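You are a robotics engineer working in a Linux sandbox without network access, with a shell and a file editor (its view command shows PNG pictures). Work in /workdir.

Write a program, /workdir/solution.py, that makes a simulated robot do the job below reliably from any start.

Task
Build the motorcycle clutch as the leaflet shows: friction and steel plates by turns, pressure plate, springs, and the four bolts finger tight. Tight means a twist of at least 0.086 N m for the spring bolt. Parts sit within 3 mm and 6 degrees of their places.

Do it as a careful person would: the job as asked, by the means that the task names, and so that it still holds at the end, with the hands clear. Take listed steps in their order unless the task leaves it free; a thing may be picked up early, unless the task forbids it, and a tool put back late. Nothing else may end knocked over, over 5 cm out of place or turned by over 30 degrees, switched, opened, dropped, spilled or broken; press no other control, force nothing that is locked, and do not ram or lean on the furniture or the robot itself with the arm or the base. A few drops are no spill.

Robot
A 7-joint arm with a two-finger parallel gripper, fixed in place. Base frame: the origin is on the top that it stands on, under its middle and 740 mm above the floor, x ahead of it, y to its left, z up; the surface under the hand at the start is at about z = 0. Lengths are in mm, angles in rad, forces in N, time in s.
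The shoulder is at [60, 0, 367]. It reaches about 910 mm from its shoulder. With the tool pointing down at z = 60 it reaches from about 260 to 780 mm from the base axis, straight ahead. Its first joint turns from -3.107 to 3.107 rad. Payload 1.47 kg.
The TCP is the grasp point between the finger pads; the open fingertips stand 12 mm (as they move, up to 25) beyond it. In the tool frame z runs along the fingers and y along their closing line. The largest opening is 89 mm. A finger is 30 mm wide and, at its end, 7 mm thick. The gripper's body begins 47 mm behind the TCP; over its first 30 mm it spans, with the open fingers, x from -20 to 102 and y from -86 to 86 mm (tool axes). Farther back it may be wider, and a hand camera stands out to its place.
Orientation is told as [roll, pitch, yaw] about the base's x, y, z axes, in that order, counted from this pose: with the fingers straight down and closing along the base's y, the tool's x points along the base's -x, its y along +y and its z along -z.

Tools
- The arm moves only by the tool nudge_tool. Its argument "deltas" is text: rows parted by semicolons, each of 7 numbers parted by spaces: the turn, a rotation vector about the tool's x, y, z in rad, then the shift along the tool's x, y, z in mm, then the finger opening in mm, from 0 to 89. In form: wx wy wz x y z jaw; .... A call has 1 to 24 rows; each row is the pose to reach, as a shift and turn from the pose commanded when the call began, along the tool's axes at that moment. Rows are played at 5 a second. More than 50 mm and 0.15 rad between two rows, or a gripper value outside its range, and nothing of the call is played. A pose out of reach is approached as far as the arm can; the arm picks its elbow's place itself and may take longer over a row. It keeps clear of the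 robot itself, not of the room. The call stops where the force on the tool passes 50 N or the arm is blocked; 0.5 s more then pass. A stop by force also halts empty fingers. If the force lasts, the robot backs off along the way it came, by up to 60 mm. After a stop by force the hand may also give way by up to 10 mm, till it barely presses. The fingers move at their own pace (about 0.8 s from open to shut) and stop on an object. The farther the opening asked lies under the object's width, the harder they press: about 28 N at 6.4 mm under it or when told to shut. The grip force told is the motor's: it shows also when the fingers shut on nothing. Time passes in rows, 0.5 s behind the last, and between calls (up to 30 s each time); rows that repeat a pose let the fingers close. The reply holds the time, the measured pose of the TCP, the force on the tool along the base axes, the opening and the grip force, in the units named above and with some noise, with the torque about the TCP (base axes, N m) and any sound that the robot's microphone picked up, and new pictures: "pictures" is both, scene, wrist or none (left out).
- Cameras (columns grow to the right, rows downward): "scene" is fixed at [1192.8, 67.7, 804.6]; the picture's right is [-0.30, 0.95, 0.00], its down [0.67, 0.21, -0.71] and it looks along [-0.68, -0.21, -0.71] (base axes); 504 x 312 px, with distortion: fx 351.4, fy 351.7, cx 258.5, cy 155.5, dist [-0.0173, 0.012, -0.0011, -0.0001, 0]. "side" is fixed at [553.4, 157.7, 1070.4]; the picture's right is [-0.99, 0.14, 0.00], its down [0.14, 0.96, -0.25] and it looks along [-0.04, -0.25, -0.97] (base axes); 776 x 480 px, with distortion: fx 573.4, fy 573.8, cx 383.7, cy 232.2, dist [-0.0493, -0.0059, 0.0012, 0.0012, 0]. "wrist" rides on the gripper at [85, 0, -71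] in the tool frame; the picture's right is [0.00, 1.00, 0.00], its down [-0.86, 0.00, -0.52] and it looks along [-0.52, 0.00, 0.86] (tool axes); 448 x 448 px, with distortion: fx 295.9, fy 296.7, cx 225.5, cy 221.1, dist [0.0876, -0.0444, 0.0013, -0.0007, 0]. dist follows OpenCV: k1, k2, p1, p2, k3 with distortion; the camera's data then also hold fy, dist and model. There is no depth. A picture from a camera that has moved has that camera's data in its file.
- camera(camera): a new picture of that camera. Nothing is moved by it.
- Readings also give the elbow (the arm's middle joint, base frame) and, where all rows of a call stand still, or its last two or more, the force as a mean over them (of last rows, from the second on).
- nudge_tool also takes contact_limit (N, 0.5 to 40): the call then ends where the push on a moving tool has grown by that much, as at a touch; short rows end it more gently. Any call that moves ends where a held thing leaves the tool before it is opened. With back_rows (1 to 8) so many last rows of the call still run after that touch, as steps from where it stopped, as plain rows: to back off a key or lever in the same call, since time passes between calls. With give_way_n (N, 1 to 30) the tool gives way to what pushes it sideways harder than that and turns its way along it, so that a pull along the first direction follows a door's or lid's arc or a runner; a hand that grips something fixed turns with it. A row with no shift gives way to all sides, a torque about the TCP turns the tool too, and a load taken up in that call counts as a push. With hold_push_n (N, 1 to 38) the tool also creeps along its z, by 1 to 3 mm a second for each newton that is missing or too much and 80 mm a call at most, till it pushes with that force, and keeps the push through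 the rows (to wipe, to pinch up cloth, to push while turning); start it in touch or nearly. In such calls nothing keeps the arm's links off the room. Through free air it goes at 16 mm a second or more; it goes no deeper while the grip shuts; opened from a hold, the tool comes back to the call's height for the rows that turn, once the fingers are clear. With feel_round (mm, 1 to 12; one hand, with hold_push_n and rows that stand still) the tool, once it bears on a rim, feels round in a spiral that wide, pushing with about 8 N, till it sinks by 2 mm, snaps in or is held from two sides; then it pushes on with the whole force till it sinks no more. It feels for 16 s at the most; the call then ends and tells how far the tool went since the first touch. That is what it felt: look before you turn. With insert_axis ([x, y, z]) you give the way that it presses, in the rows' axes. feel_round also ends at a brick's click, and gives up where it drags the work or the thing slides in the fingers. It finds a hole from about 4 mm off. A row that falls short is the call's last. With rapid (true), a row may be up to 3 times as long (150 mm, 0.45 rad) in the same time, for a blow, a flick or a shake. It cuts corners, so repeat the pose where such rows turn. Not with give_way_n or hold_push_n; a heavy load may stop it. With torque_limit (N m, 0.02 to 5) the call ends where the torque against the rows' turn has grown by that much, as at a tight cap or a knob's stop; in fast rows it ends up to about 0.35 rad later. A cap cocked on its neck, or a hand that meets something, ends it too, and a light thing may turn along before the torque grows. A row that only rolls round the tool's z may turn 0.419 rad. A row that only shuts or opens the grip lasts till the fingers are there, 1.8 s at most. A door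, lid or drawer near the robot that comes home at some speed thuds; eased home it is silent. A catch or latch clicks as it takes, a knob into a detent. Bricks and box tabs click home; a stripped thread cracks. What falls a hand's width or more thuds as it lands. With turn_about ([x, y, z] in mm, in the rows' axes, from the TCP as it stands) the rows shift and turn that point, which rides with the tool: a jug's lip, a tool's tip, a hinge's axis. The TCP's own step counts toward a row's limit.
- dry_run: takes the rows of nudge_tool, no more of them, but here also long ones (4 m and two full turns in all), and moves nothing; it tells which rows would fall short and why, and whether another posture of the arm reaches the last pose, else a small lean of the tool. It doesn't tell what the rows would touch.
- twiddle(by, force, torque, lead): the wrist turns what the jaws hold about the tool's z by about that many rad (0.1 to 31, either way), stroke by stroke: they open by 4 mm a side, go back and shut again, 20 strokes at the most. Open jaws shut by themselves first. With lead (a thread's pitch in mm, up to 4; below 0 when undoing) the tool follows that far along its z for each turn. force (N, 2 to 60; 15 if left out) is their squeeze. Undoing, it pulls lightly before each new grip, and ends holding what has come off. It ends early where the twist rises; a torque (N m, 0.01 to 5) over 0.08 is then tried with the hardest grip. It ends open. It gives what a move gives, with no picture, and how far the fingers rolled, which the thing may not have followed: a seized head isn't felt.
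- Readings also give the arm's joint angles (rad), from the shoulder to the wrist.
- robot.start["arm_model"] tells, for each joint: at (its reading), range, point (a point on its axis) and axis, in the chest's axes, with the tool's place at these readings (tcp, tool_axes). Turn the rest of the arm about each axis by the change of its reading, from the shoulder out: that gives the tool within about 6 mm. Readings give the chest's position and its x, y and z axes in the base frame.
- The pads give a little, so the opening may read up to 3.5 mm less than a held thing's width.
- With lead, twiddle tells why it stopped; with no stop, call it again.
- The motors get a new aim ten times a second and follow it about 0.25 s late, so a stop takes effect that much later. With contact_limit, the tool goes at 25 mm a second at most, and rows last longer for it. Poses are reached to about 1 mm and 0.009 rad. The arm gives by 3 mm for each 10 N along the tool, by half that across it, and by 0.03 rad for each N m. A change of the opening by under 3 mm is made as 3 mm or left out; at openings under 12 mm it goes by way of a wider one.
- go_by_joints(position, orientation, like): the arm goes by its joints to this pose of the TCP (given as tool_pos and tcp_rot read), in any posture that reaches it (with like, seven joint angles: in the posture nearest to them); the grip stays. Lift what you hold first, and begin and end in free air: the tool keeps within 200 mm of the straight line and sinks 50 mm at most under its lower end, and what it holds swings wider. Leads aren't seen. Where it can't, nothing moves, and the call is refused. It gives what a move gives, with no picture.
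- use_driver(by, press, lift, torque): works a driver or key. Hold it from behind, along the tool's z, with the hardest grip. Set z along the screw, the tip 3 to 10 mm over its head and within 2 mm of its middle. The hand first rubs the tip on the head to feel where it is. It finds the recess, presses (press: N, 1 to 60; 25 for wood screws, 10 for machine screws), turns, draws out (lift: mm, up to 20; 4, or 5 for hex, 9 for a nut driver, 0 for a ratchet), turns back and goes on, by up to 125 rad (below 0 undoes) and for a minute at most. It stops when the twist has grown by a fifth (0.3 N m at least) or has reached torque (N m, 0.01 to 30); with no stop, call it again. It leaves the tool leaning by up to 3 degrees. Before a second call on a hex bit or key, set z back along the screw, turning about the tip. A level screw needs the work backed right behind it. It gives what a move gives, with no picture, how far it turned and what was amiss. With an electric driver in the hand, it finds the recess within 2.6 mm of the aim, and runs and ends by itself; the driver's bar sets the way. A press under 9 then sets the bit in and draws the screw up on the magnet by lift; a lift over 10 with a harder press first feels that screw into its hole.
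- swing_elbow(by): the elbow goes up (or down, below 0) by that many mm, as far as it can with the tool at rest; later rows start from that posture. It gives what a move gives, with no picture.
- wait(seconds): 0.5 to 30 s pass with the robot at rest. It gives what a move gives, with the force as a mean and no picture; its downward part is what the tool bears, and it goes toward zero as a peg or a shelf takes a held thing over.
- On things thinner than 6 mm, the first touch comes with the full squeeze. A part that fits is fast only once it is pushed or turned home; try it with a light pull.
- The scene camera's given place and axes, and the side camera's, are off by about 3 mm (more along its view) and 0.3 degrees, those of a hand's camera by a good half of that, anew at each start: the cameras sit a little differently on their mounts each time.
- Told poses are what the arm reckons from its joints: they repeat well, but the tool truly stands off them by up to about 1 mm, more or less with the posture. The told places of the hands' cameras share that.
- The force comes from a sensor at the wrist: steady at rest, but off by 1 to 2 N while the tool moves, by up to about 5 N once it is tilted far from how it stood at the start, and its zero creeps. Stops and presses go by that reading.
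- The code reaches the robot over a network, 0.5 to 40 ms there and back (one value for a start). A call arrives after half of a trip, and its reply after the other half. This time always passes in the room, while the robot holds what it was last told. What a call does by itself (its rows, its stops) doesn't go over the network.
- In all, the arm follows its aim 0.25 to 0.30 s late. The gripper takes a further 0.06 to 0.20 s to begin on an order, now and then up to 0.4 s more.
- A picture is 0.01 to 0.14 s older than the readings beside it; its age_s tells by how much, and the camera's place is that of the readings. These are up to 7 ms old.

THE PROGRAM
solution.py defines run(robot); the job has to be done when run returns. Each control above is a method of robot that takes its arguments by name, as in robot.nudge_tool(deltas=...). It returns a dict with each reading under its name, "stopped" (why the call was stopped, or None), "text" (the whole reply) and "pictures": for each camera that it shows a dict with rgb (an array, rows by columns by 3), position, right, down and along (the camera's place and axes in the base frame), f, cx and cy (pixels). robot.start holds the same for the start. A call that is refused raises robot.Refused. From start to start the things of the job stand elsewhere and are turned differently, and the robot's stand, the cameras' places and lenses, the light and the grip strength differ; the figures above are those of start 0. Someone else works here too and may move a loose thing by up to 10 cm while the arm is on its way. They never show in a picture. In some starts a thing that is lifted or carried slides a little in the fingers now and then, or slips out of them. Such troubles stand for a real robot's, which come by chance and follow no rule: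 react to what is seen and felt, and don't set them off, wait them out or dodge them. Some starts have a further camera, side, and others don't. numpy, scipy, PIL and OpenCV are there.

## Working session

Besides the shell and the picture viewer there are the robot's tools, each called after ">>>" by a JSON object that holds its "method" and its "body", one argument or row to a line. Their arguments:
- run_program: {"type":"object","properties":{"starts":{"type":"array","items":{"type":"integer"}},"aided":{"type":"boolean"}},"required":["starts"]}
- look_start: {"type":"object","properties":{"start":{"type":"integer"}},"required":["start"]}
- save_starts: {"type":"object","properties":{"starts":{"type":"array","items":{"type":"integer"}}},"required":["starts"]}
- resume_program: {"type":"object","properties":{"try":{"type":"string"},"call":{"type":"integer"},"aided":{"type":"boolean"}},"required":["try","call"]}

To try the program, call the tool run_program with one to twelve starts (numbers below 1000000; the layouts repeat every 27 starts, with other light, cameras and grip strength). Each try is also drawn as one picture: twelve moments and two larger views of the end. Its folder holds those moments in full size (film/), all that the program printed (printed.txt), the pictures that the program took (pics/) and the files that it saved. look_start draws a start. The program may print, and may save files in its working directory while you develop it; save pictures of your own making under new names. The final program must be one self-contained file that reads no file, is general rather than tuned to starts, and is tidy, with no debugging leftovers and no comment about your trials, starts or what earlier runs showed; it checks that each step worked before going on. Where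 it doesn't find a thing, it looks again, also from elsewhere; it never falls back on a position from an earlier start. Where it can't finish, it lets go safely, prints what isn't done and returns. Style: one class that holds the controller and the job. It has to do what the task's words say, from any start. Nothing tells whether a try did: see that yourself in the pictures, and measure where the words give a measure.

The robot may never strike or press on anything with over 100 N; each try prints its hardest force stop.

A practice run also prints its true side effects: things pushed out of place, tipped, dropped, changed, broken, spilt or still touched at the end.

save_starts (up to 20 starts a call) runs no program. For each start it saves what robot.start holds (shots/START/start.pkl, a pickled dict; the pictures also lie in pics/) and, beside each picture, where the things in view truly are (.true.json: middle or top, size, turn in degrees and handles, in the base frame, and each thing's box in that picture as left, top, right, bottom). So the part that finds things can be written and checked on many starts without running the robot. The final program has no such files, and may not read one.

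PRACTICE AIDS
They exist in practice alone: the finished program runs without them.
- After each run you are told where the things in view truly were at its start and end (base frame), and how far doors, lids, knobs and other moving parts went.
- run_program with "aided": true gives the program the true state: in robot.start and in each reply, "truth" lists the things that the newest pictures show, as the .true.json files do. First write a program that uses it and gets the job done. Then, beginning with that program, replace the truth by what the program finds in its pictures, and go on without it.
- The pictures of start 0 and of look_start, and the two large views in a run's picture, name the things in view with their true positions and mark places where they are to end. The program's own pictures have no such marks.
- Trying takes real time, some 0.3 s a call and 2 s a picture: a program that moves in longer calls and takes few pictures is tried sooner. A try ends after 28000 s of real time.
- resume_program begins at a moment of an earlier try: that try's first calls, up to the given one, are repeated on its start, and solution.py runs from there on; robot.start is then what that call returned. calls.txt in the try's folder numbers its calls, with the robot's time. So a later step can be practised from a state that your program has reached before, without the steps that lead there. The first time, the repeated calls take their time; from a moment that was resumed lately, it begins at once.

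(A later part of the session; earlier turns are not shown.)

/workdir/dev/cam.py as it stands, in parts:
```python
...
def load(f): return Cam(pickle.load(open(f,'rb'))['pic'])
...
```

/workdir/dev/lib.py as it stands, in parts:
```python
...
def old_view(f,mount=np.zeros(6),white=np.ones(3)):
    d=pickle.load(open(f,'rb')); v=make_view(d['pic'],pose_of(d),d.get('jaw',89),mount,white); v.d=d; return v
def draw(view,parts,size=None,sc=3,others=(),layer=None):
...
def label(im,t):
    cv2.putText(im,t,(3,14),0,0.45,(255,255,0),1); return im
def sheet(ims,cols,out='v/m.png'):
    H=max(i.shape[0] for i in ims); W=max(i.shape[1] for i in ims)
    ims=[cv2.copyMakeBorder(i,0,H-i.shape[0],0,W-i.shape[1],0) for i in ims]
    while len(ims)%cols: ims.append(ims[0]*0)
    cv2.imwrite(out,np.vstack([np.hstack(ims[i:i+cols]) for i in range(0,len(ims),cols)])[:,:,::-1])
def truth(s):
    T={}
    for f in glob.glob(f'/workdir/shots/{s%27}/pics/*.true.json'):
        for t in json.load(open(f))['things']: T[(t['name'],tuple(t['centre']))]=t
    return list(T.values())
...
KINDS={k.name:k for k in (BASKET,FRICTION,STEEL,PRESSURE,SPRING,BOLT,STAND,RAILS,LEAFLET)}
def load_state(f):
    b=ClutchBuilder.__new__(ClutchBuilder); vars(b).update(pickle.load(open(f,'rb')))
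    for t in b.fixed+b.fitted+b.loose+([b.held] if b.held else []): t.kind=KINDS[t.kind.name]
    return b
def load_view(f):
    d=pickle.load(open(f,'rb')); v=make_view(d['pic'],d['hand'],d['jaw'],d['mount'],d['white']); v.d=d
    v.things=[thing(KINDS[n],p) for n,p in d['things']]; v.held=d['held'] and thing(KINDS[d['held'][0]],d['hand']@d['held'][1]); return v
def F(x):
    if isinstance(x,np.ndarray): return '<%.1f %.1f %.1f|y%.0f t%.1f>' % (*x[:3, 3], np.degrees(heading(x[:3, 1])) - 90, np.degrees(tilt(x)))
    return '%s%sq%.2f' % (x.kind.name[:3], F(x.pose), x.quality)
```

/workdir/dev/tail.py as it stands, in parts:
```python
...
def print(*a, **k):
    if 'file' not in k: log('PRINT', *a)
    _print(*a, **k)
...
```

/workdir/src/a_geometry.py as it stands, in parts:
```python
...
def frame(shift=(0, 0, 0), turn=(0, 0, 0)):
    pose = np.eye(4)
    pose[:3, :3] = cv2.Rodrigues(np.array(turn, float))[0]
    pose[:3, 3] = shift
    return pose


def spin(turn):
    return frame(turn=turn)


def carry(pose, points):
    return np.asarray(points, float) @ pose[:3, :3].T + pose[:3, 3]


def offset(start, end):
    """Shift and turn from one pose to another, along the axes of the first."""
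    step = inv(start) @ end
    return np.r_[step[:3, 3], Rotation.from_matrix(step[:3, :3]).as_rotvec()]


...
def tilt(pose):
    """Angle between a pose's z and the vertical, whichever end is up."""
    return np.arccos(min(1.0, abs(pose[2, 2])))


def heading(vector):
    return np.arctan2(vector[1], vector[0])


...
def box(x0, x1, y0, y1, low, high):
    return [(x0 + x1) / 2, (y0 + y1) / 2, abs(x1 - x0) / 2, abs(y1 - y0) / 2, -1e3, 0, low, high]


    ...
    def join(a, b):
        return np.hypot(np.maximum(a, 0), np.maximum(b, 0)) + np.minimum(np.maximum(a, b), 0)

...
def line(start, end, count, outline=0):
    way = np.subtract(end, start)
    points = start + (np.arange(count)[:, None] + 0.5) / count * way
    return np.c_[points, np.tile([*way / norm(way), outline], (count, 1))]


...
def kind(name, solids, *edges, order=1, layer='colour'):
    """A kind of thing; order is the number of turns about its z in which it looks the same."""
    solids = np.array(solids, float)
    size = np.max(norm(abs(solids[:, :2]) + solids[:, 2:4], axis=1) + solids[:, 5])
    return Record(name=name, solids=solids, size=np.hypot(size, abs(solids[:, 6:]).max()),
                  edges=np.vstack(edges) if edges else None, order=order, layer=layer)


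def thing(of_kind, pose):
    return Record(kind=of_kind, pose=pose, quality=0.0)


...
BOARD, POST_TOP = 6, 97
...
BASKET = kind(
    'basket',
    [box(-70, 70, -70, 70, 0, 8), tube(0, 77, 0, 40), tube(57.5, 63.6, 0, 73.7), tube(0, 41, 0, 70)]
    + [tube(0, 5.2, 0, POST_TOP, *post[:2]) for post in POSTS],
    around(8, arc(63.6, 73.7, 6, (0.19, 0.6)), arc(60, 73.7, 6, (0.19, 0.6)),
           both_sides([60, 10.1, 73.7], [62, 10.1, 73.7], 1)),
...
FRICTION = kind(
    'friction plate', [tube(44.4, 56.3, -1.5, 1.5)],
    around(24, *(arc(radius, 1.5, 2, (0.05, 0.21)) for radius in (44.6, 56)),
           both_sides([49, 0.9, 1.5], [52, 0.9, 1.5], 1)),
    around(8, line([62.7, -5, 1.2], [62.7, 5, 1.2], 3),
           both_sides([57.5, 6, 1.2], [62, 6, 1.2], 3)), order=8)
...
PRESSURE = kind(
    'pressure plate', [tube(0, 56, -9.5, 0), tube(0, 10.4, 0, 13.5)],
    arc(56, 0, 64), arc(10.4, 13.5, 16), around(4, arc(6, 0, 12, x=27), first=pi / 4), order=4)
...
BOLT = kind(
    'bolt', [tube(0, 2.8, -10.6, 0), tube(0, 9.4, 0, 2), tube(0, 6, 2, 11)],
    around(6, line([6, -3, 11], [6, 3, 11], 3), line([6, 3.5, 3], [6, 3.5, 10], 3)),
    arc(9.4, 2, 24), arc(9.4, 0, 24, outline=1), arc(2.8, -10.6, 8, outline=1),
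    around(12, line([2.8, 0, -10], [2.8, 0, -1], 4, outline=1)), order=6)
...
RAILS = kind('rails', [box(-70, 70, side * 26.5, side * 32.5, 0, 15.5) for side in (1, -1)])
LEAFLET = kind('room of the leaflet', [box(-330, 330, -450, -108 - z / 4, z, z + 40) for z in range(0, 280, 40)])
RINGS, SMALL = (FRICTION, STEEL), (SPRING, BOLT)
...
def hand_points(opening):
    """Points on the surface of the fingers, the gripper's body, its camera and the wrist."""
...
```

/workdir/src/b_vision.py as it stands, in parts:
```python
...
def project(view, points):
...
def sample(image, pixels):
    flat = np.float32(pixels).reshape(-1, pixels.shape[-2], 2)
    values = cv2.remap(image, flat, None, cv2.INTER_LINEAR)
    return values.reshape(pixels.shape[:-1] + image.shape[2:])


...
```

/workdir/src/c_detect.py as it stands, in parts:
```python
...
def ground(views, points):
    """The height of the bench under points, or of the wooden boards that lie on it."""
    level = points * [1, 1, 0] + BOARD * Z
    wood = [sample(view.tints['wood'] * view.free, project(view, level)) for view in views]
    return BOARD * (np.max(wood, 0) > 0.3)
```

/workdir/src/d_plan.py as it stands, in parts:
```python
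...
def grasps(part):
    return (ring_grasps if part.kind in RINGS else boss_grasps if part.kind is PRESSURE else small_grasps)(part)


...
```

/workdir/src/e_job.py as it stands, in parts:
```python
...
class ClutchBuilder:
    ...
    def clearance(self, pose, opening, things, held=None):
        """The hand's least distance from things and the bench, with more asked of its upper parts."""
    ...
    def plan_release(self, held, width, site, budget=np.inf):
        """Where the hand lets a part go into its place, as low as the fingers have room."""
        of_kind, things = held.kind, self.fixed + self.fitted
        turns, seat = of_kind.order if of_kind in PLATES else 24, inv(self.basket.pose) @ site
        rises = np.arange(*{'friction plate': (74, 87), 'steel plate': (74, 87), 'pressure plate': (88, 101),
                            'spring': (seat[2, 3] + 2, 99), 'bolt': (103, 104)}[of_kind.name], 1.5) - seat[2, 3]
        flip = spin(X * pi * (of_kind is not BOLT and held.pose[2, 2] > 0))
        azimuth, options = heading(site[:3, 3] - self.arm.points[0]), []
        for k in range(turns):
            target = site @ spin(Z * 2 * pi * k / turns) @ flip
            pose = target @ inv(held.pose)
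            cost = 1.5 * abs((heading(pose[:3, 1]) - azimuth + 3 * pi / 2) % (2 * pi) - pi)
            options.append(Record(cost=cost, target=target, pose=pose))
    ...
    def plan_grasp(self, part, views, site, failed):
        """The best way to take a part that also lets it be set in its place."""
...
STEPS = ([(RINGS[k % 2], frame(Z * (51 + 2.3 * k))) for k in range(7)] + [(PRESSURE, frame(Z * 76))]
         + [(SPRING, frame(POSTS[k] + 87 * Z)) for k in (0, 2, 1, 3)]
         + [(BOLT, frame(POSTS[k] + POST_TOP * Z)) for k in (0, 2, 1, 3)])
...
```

```bash
cd /workdir; python3 - <<'E'
exec(open('dev/lib.py').read())
b=load_state('runs/017_start2/state38.pkl')
v=load_view('runs/018_start2/v004.pkl')
held=thing(FRICTION,v.d['held'][1])
site=b.basket.pose@STEPS[0][1]
things=b.fixed
for k in range(8):
    target=site@spin(Z*k*pi/4); pose=target@inv(held.pose)
    print(k,F(pose),[ (r,round(float(b.clearance(frame(Z*(r-51))@pose,21,things)),1),round(float(b.clearance(frame(Z*(r-51))@pose,28,things)),1)) for r in (80,83,86,89,92)])
print(held.pose)
T=truth(2); print(T[0],T[-1]); 
for s in (1,4,26,3):
  print([ (t['centre'],t['yaw'],t['tilt'],t['size']) for t in truth(s) if 'spring' in t['name'] and t['tilt']>5])
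E
```

```text
0 <477.9 -228.4 66.8|y0 t14.3> [(80, -8.8, -8.8), (83, -8.0, -8.0), (86, -8.0, -8.0), (89, -8.0, -8.0), (92, -6.9, -6.9)]
1 <517.8 -211.7 66.8|y45 t14.3> [(80, -3.0, 0.2), (83, -1.2, 0.2), (86, 1.0, 1.1), (89, 4.0, 4.1), (92, 7.0, 6.3)]
2 <534.1 -171.8 66.8|y-270 t14.3> [(80, -3.0, -2.3), (83, -1.2, -2.3), (86, -0.1, -2.3), (89, 1.1, -2.3), (92, 1.1, -2.3)]
3 <517.5 -132.0 66.8|y-225 t14.3> [(80, -3.0, 0.2), (83, -1.2, 0.2), (86, 1.0, 1.1), (89, 4.0, 4.1), (92, 7.0, 6.3)]
4 <477.5 -115.6 66.8|y-180 t14.3> [(80, -3.0, -2.3), (83, -1.2, -2.3), (86, -0.1, -2.3), (89, 1.1, -2.3), (92, 1.1, -2.3)]
5 <437.7 -132.2 66.8|y-135 t14.3> [(80, -3.0, 0.2), (83, -1.2, 0.2), (86, 1.0, 1.1), (89, 4.0, 4.1), (92, 7.0, 6.3)]
6 <421.3 -172.2 66.8|y-90 t14.3> [(80, -3.0, -2.3), (83, -1.2, -2.3), (86, -0.1, -2.3), (89, 1.1, -2.3), (92, 1.1, -2.3)]
7 <438.0 -212.0 66.8|y-45 t14.3> [(80, -3.0, -2.2), (83, -1.3, -1.3), (86, -1.3, -1.3), (89, -1.3, -1.3), (92, -1.3, -1.3)]
[[ 0.7   0.71  0.   -0.2 ]
 [ 0.69 -0.68  0.25 50.58]
 [ 0.18 -0.17 -0.97 29.92]
 [ 0.    0.    0.    1.  ]]
{'name': 'friction plate', 'centre': [709.0, -204.0, 18.0], 'size': [126.0, 126.0, 3.0], 'yaw': 135.0, 'tilt': 0, 'foot_top_z': [16.0, 19.0], 'box': [191, 193, 238, 235]} {'name': 'spring bolt', 'centre': [589.0, 47.0, 11.0], 'size': [19.0, 19.0, 22.0], 'yaw': -61.0, 'tilt': 0, 'foot_top_z': [0.0, 22.0], 'box': [312, 194, 319, 202]}
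[([285.0, -426.0, 9.0], -133.0, 111, [19.0, 19.0, 22.0])]
[([589.0, 208.0, 8.0], -22.0, 90, [17.0, 17.0, 22.0]), ([513.0, 213.0, 8.0], -14.0, 90, [17.0, 17.0, 22.0]), ([424.0, 226.0, 8.0], -90.0, 90, [17.0, 17.0, 22.0]), ([477.0, 351.0, 9.0], -92.0, 111, [19.0, 19.0, 22.0])]
[([545.0, 213.0, 8.0], -173.0, 90, [17.0, 17.0, 22.0]), ([403.0, 326.0, 11.0], -8.0, 28, [19.0, 19.0, 22.0])]
[([426.0, 67.0, 8.0], -92.0, 90, [17.0, 17.0, 22.0])]
```

```bash
cd /workdir; sed -i "s/'friction plate': (74, 87), 'steel plate': (74, 87)/'friction plate': (74, 92), 'steel plate': (74, 92)/" src/e_job.py
cat > dev/plan_all.py <<'E'
import sys
exec(open('/workdir/dev/lib.py').read())
def world(s):
    d=pickle.load(open(f'/workdir/shots/{s}/start.pkl','rb'))
    class Rb: start=d
    b=ClutchBuilder(Rb); T=truth(s)
    fr=[t for t in T if t['name']=='friction plate']
    yaw=np.radians(np.median([t['yaw'] for t in fr]))
    mid=np.mean([t['centre'] for t in fr],0)*[1,1,0]
    st=np.mean([t['centre'] for t in T if t['name'] in('steel plate','pressure plate')],0)*[1,1,0]
    sm=np.mean([t['centre'] for t in T if 'spring' in t['name']],0)*[1,1,0]
    c=(mid+st)/2
    for k in range(4):
        B=frame(c,Z*(yaw+k*pi/2))
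        if abs(B[:3,0]@(mid-st))>400 and B[:3,1]@(sm-c)>0: break
    B=B@frame([0,-60,0]); b.bench=B; b.basket=thing(BASKET,B.copy()); b.fixed+=[b.basket,thing(LEAFLET,B)]
    for t in T:
        k=KINDS[{'clutch spring':'spring','spring bolt':'bolt'}.get(t['name'],t['name'])]
        c=np.array(t['centre'])
        if k is FRICTION: c[2]=17.5
        if k is PRESSURE: c[2]=15.5
        if k is BOLT and t['tilt']>90: c[2]=8.8
        p=thing(k,frame(c,Z*np.radians(t['yaw']))@spin(Y*np.radians(t['tilt']))); b.loose.append(p)
        if k in RINGS: b.fixed.append(thing(RAILS,frame(c*[1,1,0],Z*heading(B[:3,0]))))
    def ground_(views,points):
        u,v,_=carry(inv(B),points).T
        return BOARD*(((abs(u)>105)&(abs(u)<420)&(v>-100)&(v<220))|((abs(u)<100)&(v>130)&(v<220)))
    globals()['ground']=ground_
    return b
if __name__=='__main__':
  for s in map(int,sys.argv[1:]):
    b=world(s); out=[]
    for k,seat in STEPS:
        site=b.basket.pose@seat
        parts=[p for p in b.loose if p.kind is k]
        if not parts: out.append(k.name+' MISSING'); continue
        part=parts[0]; t=time.process_time()
        plan=b.plan_grasp(part,[],site,[]); t=time.process_time()-t
        if plan is None or plan.total>12 or t>8: out.append('%s r%.0f t%.0f: %s %.0fs'%(k.name[:3],norm(part.pose[:2,3]),np.degrees(tilt(part.pose)),plan and '%.0f lean%.0f d%.1f'%(plan.total,np.degrees(tilt(plan.pose)),plan.depth),t))
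        b.loose=[p for p in b.loose if p is not part]; b.fitted.append(thing(k,site))
    print(s,'basket r%.0f'%norm(b.basket.pose[:2,3]),' | '.join(out),flush=True)
E
(python3 dev/plan_all.py $(seq 0 2 26) > /tmp/pa0.txt 2>&1 &) ; timeout 570 python3 dev/plan_all.py $(seq 1 2 26) > /tmp/pa1.txt 2>&1; cat /tmp/pa0.txt /tmp/pa1.txt
```

```text
0 basket r507 fri r876 t0: 14 lean14 d6.6 8s | spr r522 t90: None 1s
2 basket r508 fri r876 t0: 14 lean14 d6.6 7s
4 basket r526 fri r888 t0: 17 lean17 d5.7 9s | spr r625 t90: None 0s | spr r555 t90: None 1s | spr r480 t90: None 0s
6 basket r524 fri r888 t0: 16 lean17 d5.7 10s
8 basket r559 ste r880 t0: 14 lean14 d6.1 8s
10 basket r491 spr r472 t90: None 14s
12 basket r509 fri r876 t0: 14 lean14 d6.6 8s
14 basket r527 fri r888 t0: 17 lean17 d5.7 9s
16 basket r527 fri r888 t0: 16 lean17 d5.7 10s
18 basket r523 fri r888 t0: 16 lean17 d5.7 9s
20 basket r486 bol r713 t70: None 0s
22 basket r512 spr r550 t90: None 1s | spr r476 t90: None 1s | bol r577 t69: None 7s
1 basket r553 ste r873 t0: 16 lean17 d5.8 9s | bol r513 t69: None 6s
3 basket r511 spr r431 t90: None 0s
5 basket r494 
7 basket r464 
9 basket r511 fri r876 t0: 14 lean14 d6.6 8s
11 basket r527 fri r888 t0: 16 lean17 d5.7 10s | spr r626 t90: 8 lean0 d7.0 9s | spr r504 t90: None 9s
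13 basket r525 fri r888 t0: 16 lean17 d5.7 9s
15 basket r525 fri r888 t0: 16 lean17 d5.7 9s | spr r501 t90: None 7s
17 basket r469 spr r574 t90: None 1s
19 basket r508 fri r876 t0: 14 lean14 d6.6 8s
21 basket r524 fri r888 t0: 16 lean17 d5.7 9s
23 basket r524 fri r888 t0: 17 lean17 d5.7 9s | bol r541 t69: None 8s
25 basket r513 spr r535 t0: None 3s
```

```bash
cd /workdir; cat > dev/t12.py <<'E'
exec(open('/workdir/dev/plan_all.py').read().split("if __name__")[0])
from collections import Counter
ims=[]
for s in (0,3,4,10,11,15,17,22,25,1,20,23,26,5):
    b=world(s); b.loose=[p for p in b.loose if p.kind in SMALL]
    for part in b.loose:
        if tilt(part.pose)<.3 and s!=25: continue
        things=b.things(part); c=Counter()
        for o in grasps(part):
            pts=carry(o.pose,hand_points(round(o.opening))); sunk=(ground([],pts)-pts[:,2]).max(); back=max(sunk,0)/-o.pose[2,2]
            if o.depth-back<o.least: c['sunk']+=1; continue
            pose=o.pose@frame(-Z*back)
            cl={t.kind.name:min(b.clearance(pose@frame(-Z*out),o.opening,[t]) for out in (0,12,30,60)) for t in things if norm((t.pose-part.pose)[:3,3])<250}
            cl2=min(b.clearance(pose@frame(-Z*out),o.opening,things) for out in (0,12,30,60))
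            if b.clearance(pose,o.opening,[])<.5: c['bench']+=1; continue
            if cl2<.5: c['hit']+=1; continue
            c['ok%d'%np.degrees(tilt(pose))]+=1
        print(s,part.kind.name,carry(inv(b.bench),part.pose[:3,3]).round(),'axis',(inv(b.bench)@part.pose)[:3,2].round(1),dict(c))
E
python3 dev/t12.py
```

```text
0 spring [-40.  97.   8.] axis [-1. -0.  0.] {'sunk': 107, 'hit': 59, 'bench': 1, 'ok51': 1, 'ok60': 1, 'ok68': 1}
3 spring [-85.  50.   8.] axis [-0. -1.  0.] {'sunk': 115, 'bench': 1, 'hit': 54}
4 spring [77. 87.  8.] axis [ 0.9 -0.4  0. ] {'sunk': 112, 'hit': 58}
4 spring [ 1. 92.  8.] axis [ 1.  -0.2  0. ] {'sunk': 108, 'hit': 62}
4 spring [-88. 105.   8.] axis [ 0. -1.  0.] {'sunk': 170}
4 bolt [-35. 230.   9.] axis [-0.  -0.9 -0.4] {'sunk': 124, 'bench': 2, 'hit': 3, 'ok25': 8, 'ok17': 8, 'ok8': 12, 'ok0': 2, 'ok34': 5, 'ok42': 2, 'ok51': 2, 'ok60': 1, 'ok68': 1}
10 spring [79. 93.  8.] axis [1.  0.2 0. ] {'sunk': 111, 'hit': 36, 'ok25': 4, 'ok17': 4, 'ok8': 6, 'ok0': 4, 'bench': 1, 'ok34': 1, 'ok42': 1, 'ok51': 1, 'ok60': 1}
10 spring [-70.  95.   8.] axis [ 1.  -0.1  0. ] {'sunk': 107, 'bench': 1, 'hit': 41, 'ok8': 6, 'ok17': 6, 'ok25': 4, 'ok34': 1, 'ok42': 1, 'ok51': 1, 'ok60': 1, 'ok0': 1}
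11 spring [ 73. 101.   8.] axis [-1.  -0.1  0. ] {'sunk': 107, 'bench': 1, 'hit': 32, 'ok0': 6, 'ok8': 10, 'ok17': 6, 'ok25': 4, 'ok34': 1, 'ok42': 1, 'ok51': 1, 'ok60': 1}
11 spring [-57.  96.   8.] axis [ 1. -0.  0.] {'sunk': 107, 'bench': 1, 'hit': 48, 'ok17': 5, 'ok25': 4, 'ok34': 1, 'ok42': 1, 'ok51': 1, 'ok60': 1, 'ok8': 1}
15 spring [-58.  95.   8.] axis [-1.  -0.1  0. ] {'sunk': 107, 'ok34': 2, 'ok25': 4, 'ok17': 2, 'hit': 53, 'bench': 1, 'ok42': 1}
17 spring [74. 82.  8.] axis [ 0.8 -0.7  0. ] {'sunk': 108, 'hit': 62}
22 spring [26. 98.  8.] axis [1.  0.1 0. ] {'sunk': 108, 'hit': 62}
22 spring [-48.  89.   8.] axis [1.  0.1 0. ] {'sunk': 107, 'bench': 1, 'hit': 62}
22 bolt [  8. 231.   9.] axis [-0.  -0.9 -0.4] {'sunk': 120, 'bench': 2, 'hit': 4, 'ok25': 8, 'ok17': 10, 'ok8': 12, 'ok0': 2, 'ok34': 6, 'ok42': 2, 'ok51': 2, 'ok60': 1, 'ok68': 1}
25 spring [ 94. 105.  11.] axis [0. 0. 1.] {'ok0': 27, 'hit': 189, 'ok11': 67, 'ok25': 77}
25 spring [12. 84. 11.] axis [0. 0. 1.] {'hit': 360}
25 spring [ 37. 129.  17.] axis [0. 0. 1.] {'ok0': 72, 'ok11': 135, 'ok25': 106, 'hit': 47}
25 spring [-65.  84.  11.] axis [0. 0. 1.] {'hit': 241, 'ok11': 52, 'ok25': 44, 'ok0': 23}
25 bolt [ 72. 189.  14.] axis [0. 0. 1.] {'ok0': 72, 'ok11': 144}
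25 bolt [ 22. 227.  11.] axis [0. 0. 1.] {'ok0': 72, 'ok11': 144}
25 bolt [-70. 219.  11.] axis [0. 0. 1.] {'ok0': 72, 'ok11': 144}
25 bolt [-116.  234.   11.] axis [0. 0. 1.] {'ok0': 72, 'ok11': 144}
1 bolt [ 36. 227.   9.] axis [-0.   0.9 -0.4] {'sunk': 126, 'bench': 2, 'ok34': 5, 'ok25': 6, 'ok17': 8, 'ok8': 12, 'ok0': 2, 'ok42': 2, 'ok51': 2, 'hit': 3, 'ok60': 1, 'ok68': 1}
20 bolt [102. 232.   9.] axis [ 0.9 -0.1 -0.3] {'sunk': 168, 'ok25': 2}
23 bolt [-99. 235.   9.] axis [ 0.1 -0.9 -0.4] {'sunk': 116, 'bench': 2, 'ok34': 8, 'ok25': 8, 'ok17': 10, 'ok8': 14, 'ok0': 4, 'ok42': 2, 'ok51': 2, 'ok60': 1, 'ok68': 1, 'hit': 2}
26 spring [38. 94.  8.] axis [-1.  -0.1  0. ] {'sunk': 107, 'bench': 1, 'hit': 62}
26 bolt [-104.  207.   11.] axis [ 0.5 -0.1  0.9] {'ok27': 14, 'sunk': 20, 'ok30': 4, 'ok18': 12, 'ok38': 4}
5 spring [55. 99.  8.] axis [ 1. -0.  0.] {'sunk': 107, 'hit': 49, 'ok25': 4, 'ok17': 5, 'bench': 1, 'ok34': 1, 'ok42': 1, 'ok51': 1, 'ok60': 1}
```

```bash
cd /workdir; ls runs/009_start4 | head -40 | tr '\n' ' '; python3 - <<'E'
exec(open('dev/lib.py').read())
cal=pickle.load(open('dev/cal.pkl','rb')); print(cal[4])
E
sed -n 1,30p dev/t9.py
```

```text
board0.pkl board1.pkl cal0.pkl cal1.pkl cal2.pkl cal3.pkl cal4.pkl cal5.pkl calls.txt film film.png first.pkl jaw0.pkl jaw24.pkl jaw50.pkl jaw89.pkl pics printed.txt rack.pkl small0_0.pkl small0_1.pkl small1_0.pkl small1_1.pkl small3_0.pkl small3_1.pkl small6_0.pkl small6_1.pkl solution.py (array([[  1.  ,   0.  ,   0.  , 510.17],
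       [ -0.  ,   1.  ,   0.  , 116.1 ],
       [  0.  ,   0.  ,   1.  ,   0.01],
       [  0.  ,   0.  ,   0.  ,   1.  ]]), array([-1.26,  0.87, -0.42, -0.  , -0.  , -0.  ]), array([1.01, 1.  , 0.95], dtype=float32))
exec(open('dev/lib.py').read())
cal=pickle.load(open('dev/cal.pkl','rb')); ims=[]; RES={}
up=lambda e: np.tile(Z,(len(e),1))*np.sign(e[:,2:3])
G={'spring':{'s side':(lambda e:abs(e[:,5])>.9,rad),'s end':(lambda e:abs(e[:,5])<.1,up),'s endr':(lambda e:abs(e[:,5])<.1,rad)},
 'bolt':{'hex top r':(lambda e:(e[:,2]>10.5),rad),'hex top z':(lambda e:(e[:,2]>10.5),up),'hex side':(lambda e:(abs(e[:,5])>.9)&(e[:,2]>0),rad),'flange':(lambda e:rr(e)>9,rad),'shank':(lambda e:(abs(e[:,5])>.9)&(e[:,2]<0),rad),'tip':(lambda e:e[:,2]<-10.4,up)}}
for s in STARTS:
    T=[t for t in truth(s) if t['name'] in('clutch spring','spring bolt')]; O=[thing(BASKET,cal[s][0])]
    v=old_view(f'runs/009_start{s}/rack.pkl',*cal[s][1:]); o=[]
    for K,n in ((SPRING,'clutch spring'),(BOLT,'spring bolt')):
        o.append([int(min(norm(np.array(t['centre'])-p) for t in T if t['name']==n)) for p in tinted_spots(v,K,14,O)])
    print(s,o,end=' ')
    for f in sorted(glob.glob(f'runs/009_start{s}/small*_0.pkl')):
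        V=[old_view(g,*cal[s][1:]) for g in (f,f.replace('_0.pkl','_1.pkl'))]
        c=V[0].told[:3,3]+200*V[0].told[:3,2]; t=min(T,key=lambda t:norm(t['centre']-c)); K=SPRING if 'clutch' in t['name'] else BOLT
        sp=tinted_spots(V[0],K,14,O)
        if not len(sp): print('none',end=' '); continue
        t0=time.time(); p=fit_small(K,min(sp,key=lambda p:norm(p-c)),V,O); e=p.pose[:3,3]-t['centre']
        print('%s%.2f(%.1f %.1f %.1f|%.0f/%d)'%(K.name[0],p.quality,*e,np.degrees(np.arccos(p.pose[2,2])),t['tilt']),end=' ')
        if K is SPRING and len(ims)<32: ims+=[draw(v,[p],56,3.5,O,layer=l) for v in V for l in (None,"blue")]
        for n,v in residuals(p,V,G[K.name],O).items(): RES.setdefault(n,[]).extend(v)
    print()
report(RES); print(time.time()-t0); sheet(ims,8)
```

```bash
cd /workdir; cat > dev/t13.py <<'E'
exec(open('/workdir/dev/plan_all.py').read().split("if __name__")[0])
cal=pickle.load(open('dev/cal.pkl','rb')); ims=[]
for s in (4,22,26,1,10,20):
    b=world(s); B=max((cal[s][0]@spin(Z*k*pi/2) for k in range(4)),key=lambda p:p[:3,1]@b.bench[:3,1])
    print(s,offset(B,b.bench).round(2))
    v=old_view(f'runs/009_start{s}/rack.pkl',*cal[s][1:])
    u,w=np.meshgrid(np.arange(-140,140,.5),np.arange(270,40,-.5))
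    im=np.clip(sample(v.rgb,project(v,carry(B,np.dstack([u,w,0*u+6])))),0,255).astype(np.uint8)
    for x in range(-120,121,40): cv2.line(im,((x+140)*2,450),((x+140)*2,460),(255,255,0)); cv2.putText(im,str(x),((x+140)*2-10,446),0,.35,(255,255,0))
    for y in range(60,261,20): cv2.line(im,(0,(270-y)*2),(10,(270-y)*2),(255,255,0)); cv2.putText(im,str(y),(12,(270-y)*2+4),0,.35,(255,255,0))
    ims.append(label(im,'%d cam %s'%(s,carry(inv(B),v.pose[:3,3]).round())))
sheet(ims,3)
P=[]
for s in range(27):
    b=world(s)
    P+=[(t.kind.name[0],*carry(inv(b.bench),t.pose[:3,3]).round().astype(int).tolist()) for t in b.loose if t.kind in SMALL and t.pose[2,3]>12]
print(sorted(P))
E
python3 dev/t13.py
```

```text
4 [ 1.57  5.28 -0.01  0.    0.    0.  ]
22 [ 0.21  2.7  -0.13  0.    0.    0.01]
26 [-3.78  2.87 -0.02  0.    0.   -0.  ]
1 [ 0.66  5.73  0.04  0.    0.   -0.  ]
10 [ 0.39  3.71 -0.02  0.    0.   -0.  ]
20 [-3.98  0.44 -0.16  0.    0.    0.  ]
[('b', -80, 195, 14), ('b', -76, 189, 14), ('b', -75, 190, 14), ('b', -74, 189, 14), ('b', -33, 172, 17), ('b', -31, 191, 14), ('b', -30, 195, 14), ('b', -29, 189, 14), ('b', -29, 192, 14), ('b', -29, 192, 14), ('b', -27, 191, 14), ('b', -27, 192, 14), ('b', -26, 192, 14), ('b', -24, 190, 14), ('b', -24, 190, 14), ('b', -22, 190, 14), ('b', -17, 161, 17), ('b', 15, 159, 17), ('b', 20, 192, 14), ('b', 20, 195, 14), ('b', 21, 190, 14), ('b', 22, 193, 14), ('b', 23, 192, 14), ('b', 24, 189, 14), ('b', 25, 188, 14), ('b', 25, 190, 14), ('b', 27, 189, 14), ('b', 27, 193, 14), ('b', 28, 190, 14), ('b', 28, 190, 14), ('b', 70, 191, 14), ('b', 71, 191, 14), ('b', 71, 192, 14), ('b', 72, 189, 14), ('b', 74, 186, 14), ('b', 74, 189, 14), ('b', 74, 194, 14), ('b', 75, 188, 14), ('b', 75, 191, 14), ('b', 75, 195, 14), ('b', 77, 166, 17), ('b',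 77, 194, 14), ('b', 78, 190, 14), ('b', 82, 159, 17), ('s', -109, 106, 17), ('s', -101, 130, 17), ('s', -97, 132, 17), ('s', -93, 139, 17), ('s', -91, 128, 17), ('s', -90, 159, 17), ('s', -83, 124, 17), ('s', -82, 130, 17), ('s', -72, 125, 17), ('s', -71, 157, 17), ('s', -70, 122, 17), ('s', -64, 129, 17), ('s', -62, 145, 17), ('s', -60, 159, 17), ('s', -54, 137, 17), ('s', -53, 136, 17), ('s', -44, 153, 17), ('s', -42, 136, 17), ('s', -37, 130, 17), ('s', -32, 130, 17), ('s', -31, 156, 17), ('s', -27, 144, 17), ('s', -20, 128, 17), ('s', -20, 159, 17), ('s', 2, 156, 17), ('s', 8, 137, 17), ('s', 13, 131, 17), ('s', 13, 134, 17), ('s', 14, 131, 17), ('s', 23, 144, 17), ('s', 29, 125, 17), ('s', 37, 129, 17), ('s', 40, 137, 17), ('s', 41, 144, 17), ('s', 42, 139, 17), ('s', 48, 136, 17), ('s', 52, 138, 17), ('s', 54, 124, 17), ('s', 55, 141, 17), ('s', 56, 138, 17), ('s', 57, 143, 17), ('s', 58, 138, 17), ('s', 61, 156, 17), ('s', 74, 124, 17), ('s', 75, 147, 17), ('s', 78, 142, 17), ('s', 92, 132, 17)]
```

View /workdir/v/m.png

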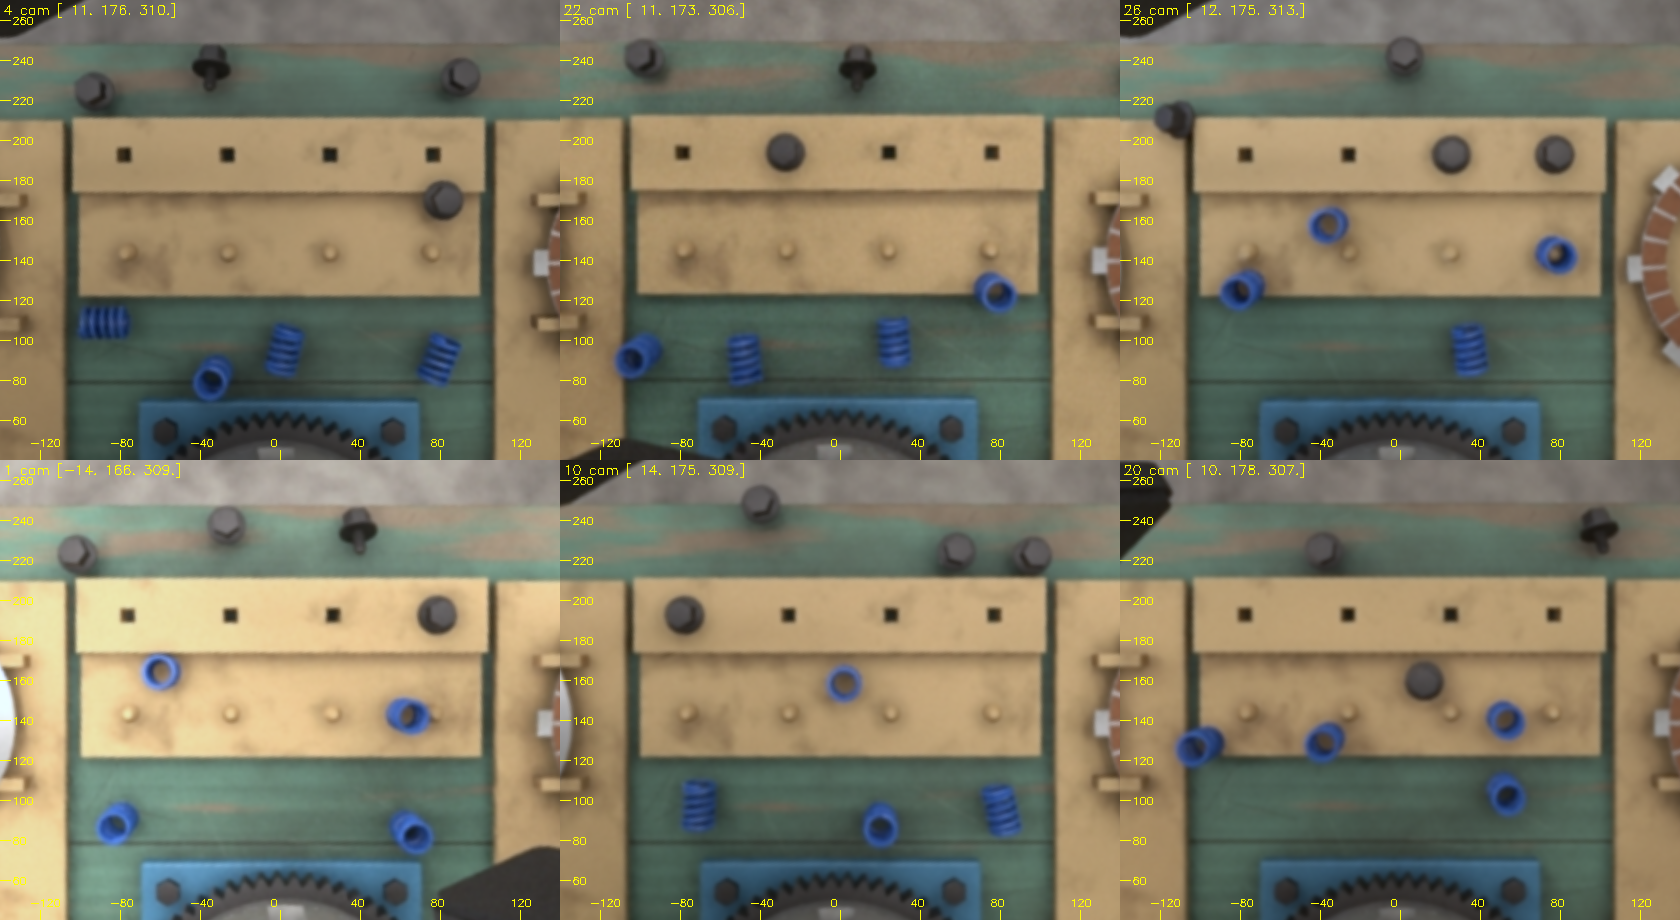

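```bash
cd /workdir; cat > dev/t13.py <<'E'
exec(open('/workdir/dev/plan_all.py').read().split("if __name__")[0])
cal=pickle.load(open('dev/cal.pkl','rb')); ims=[]
BENCHB=[box(s*108,s*417,-90,210,0,6) for s in (1,-1)]+[box(-100,100,122,210,0,6),box(-100,100,175,210,0,14)]
BENCHB+=[box(u-60,u+60,v-3,v+3,0,16) for u in (-340,-185,185,340) for v in (-50,10,110,170)]
for s in (4,22,13):
    b=world(s); B=max((cal[s][0]@spin(Z*k*pi/2) for k in range(4)),key=lambda p:p[:3,1]@b.bench[:3,1])
    for n in ('board0','board1'):
        v=old_view(f'runs/009_start{s}/{n}.pkl',*cal[s][1:]); im=draw(v,[],sc=1.3)
        for x,y,hx,hy,_,_,lo,hi in BENCHB:
            c=project(v,carry(B,[[x+a*hx,y+c*hy,hi] for a,c in ((1,1),(1,-1),(-1,-1),(-1,1))]))
            if c.min()>-60 and c.max()<500: cv2.polylines(im,[np.int32(((c+.5)*1.3-.5)*8)],True,(255,0,0),1,cv2.LINE_AA,3)
        ims.append(im)
sheet(ims,3)
E
python3 dev/t13.py
```

```text
(no output)
```

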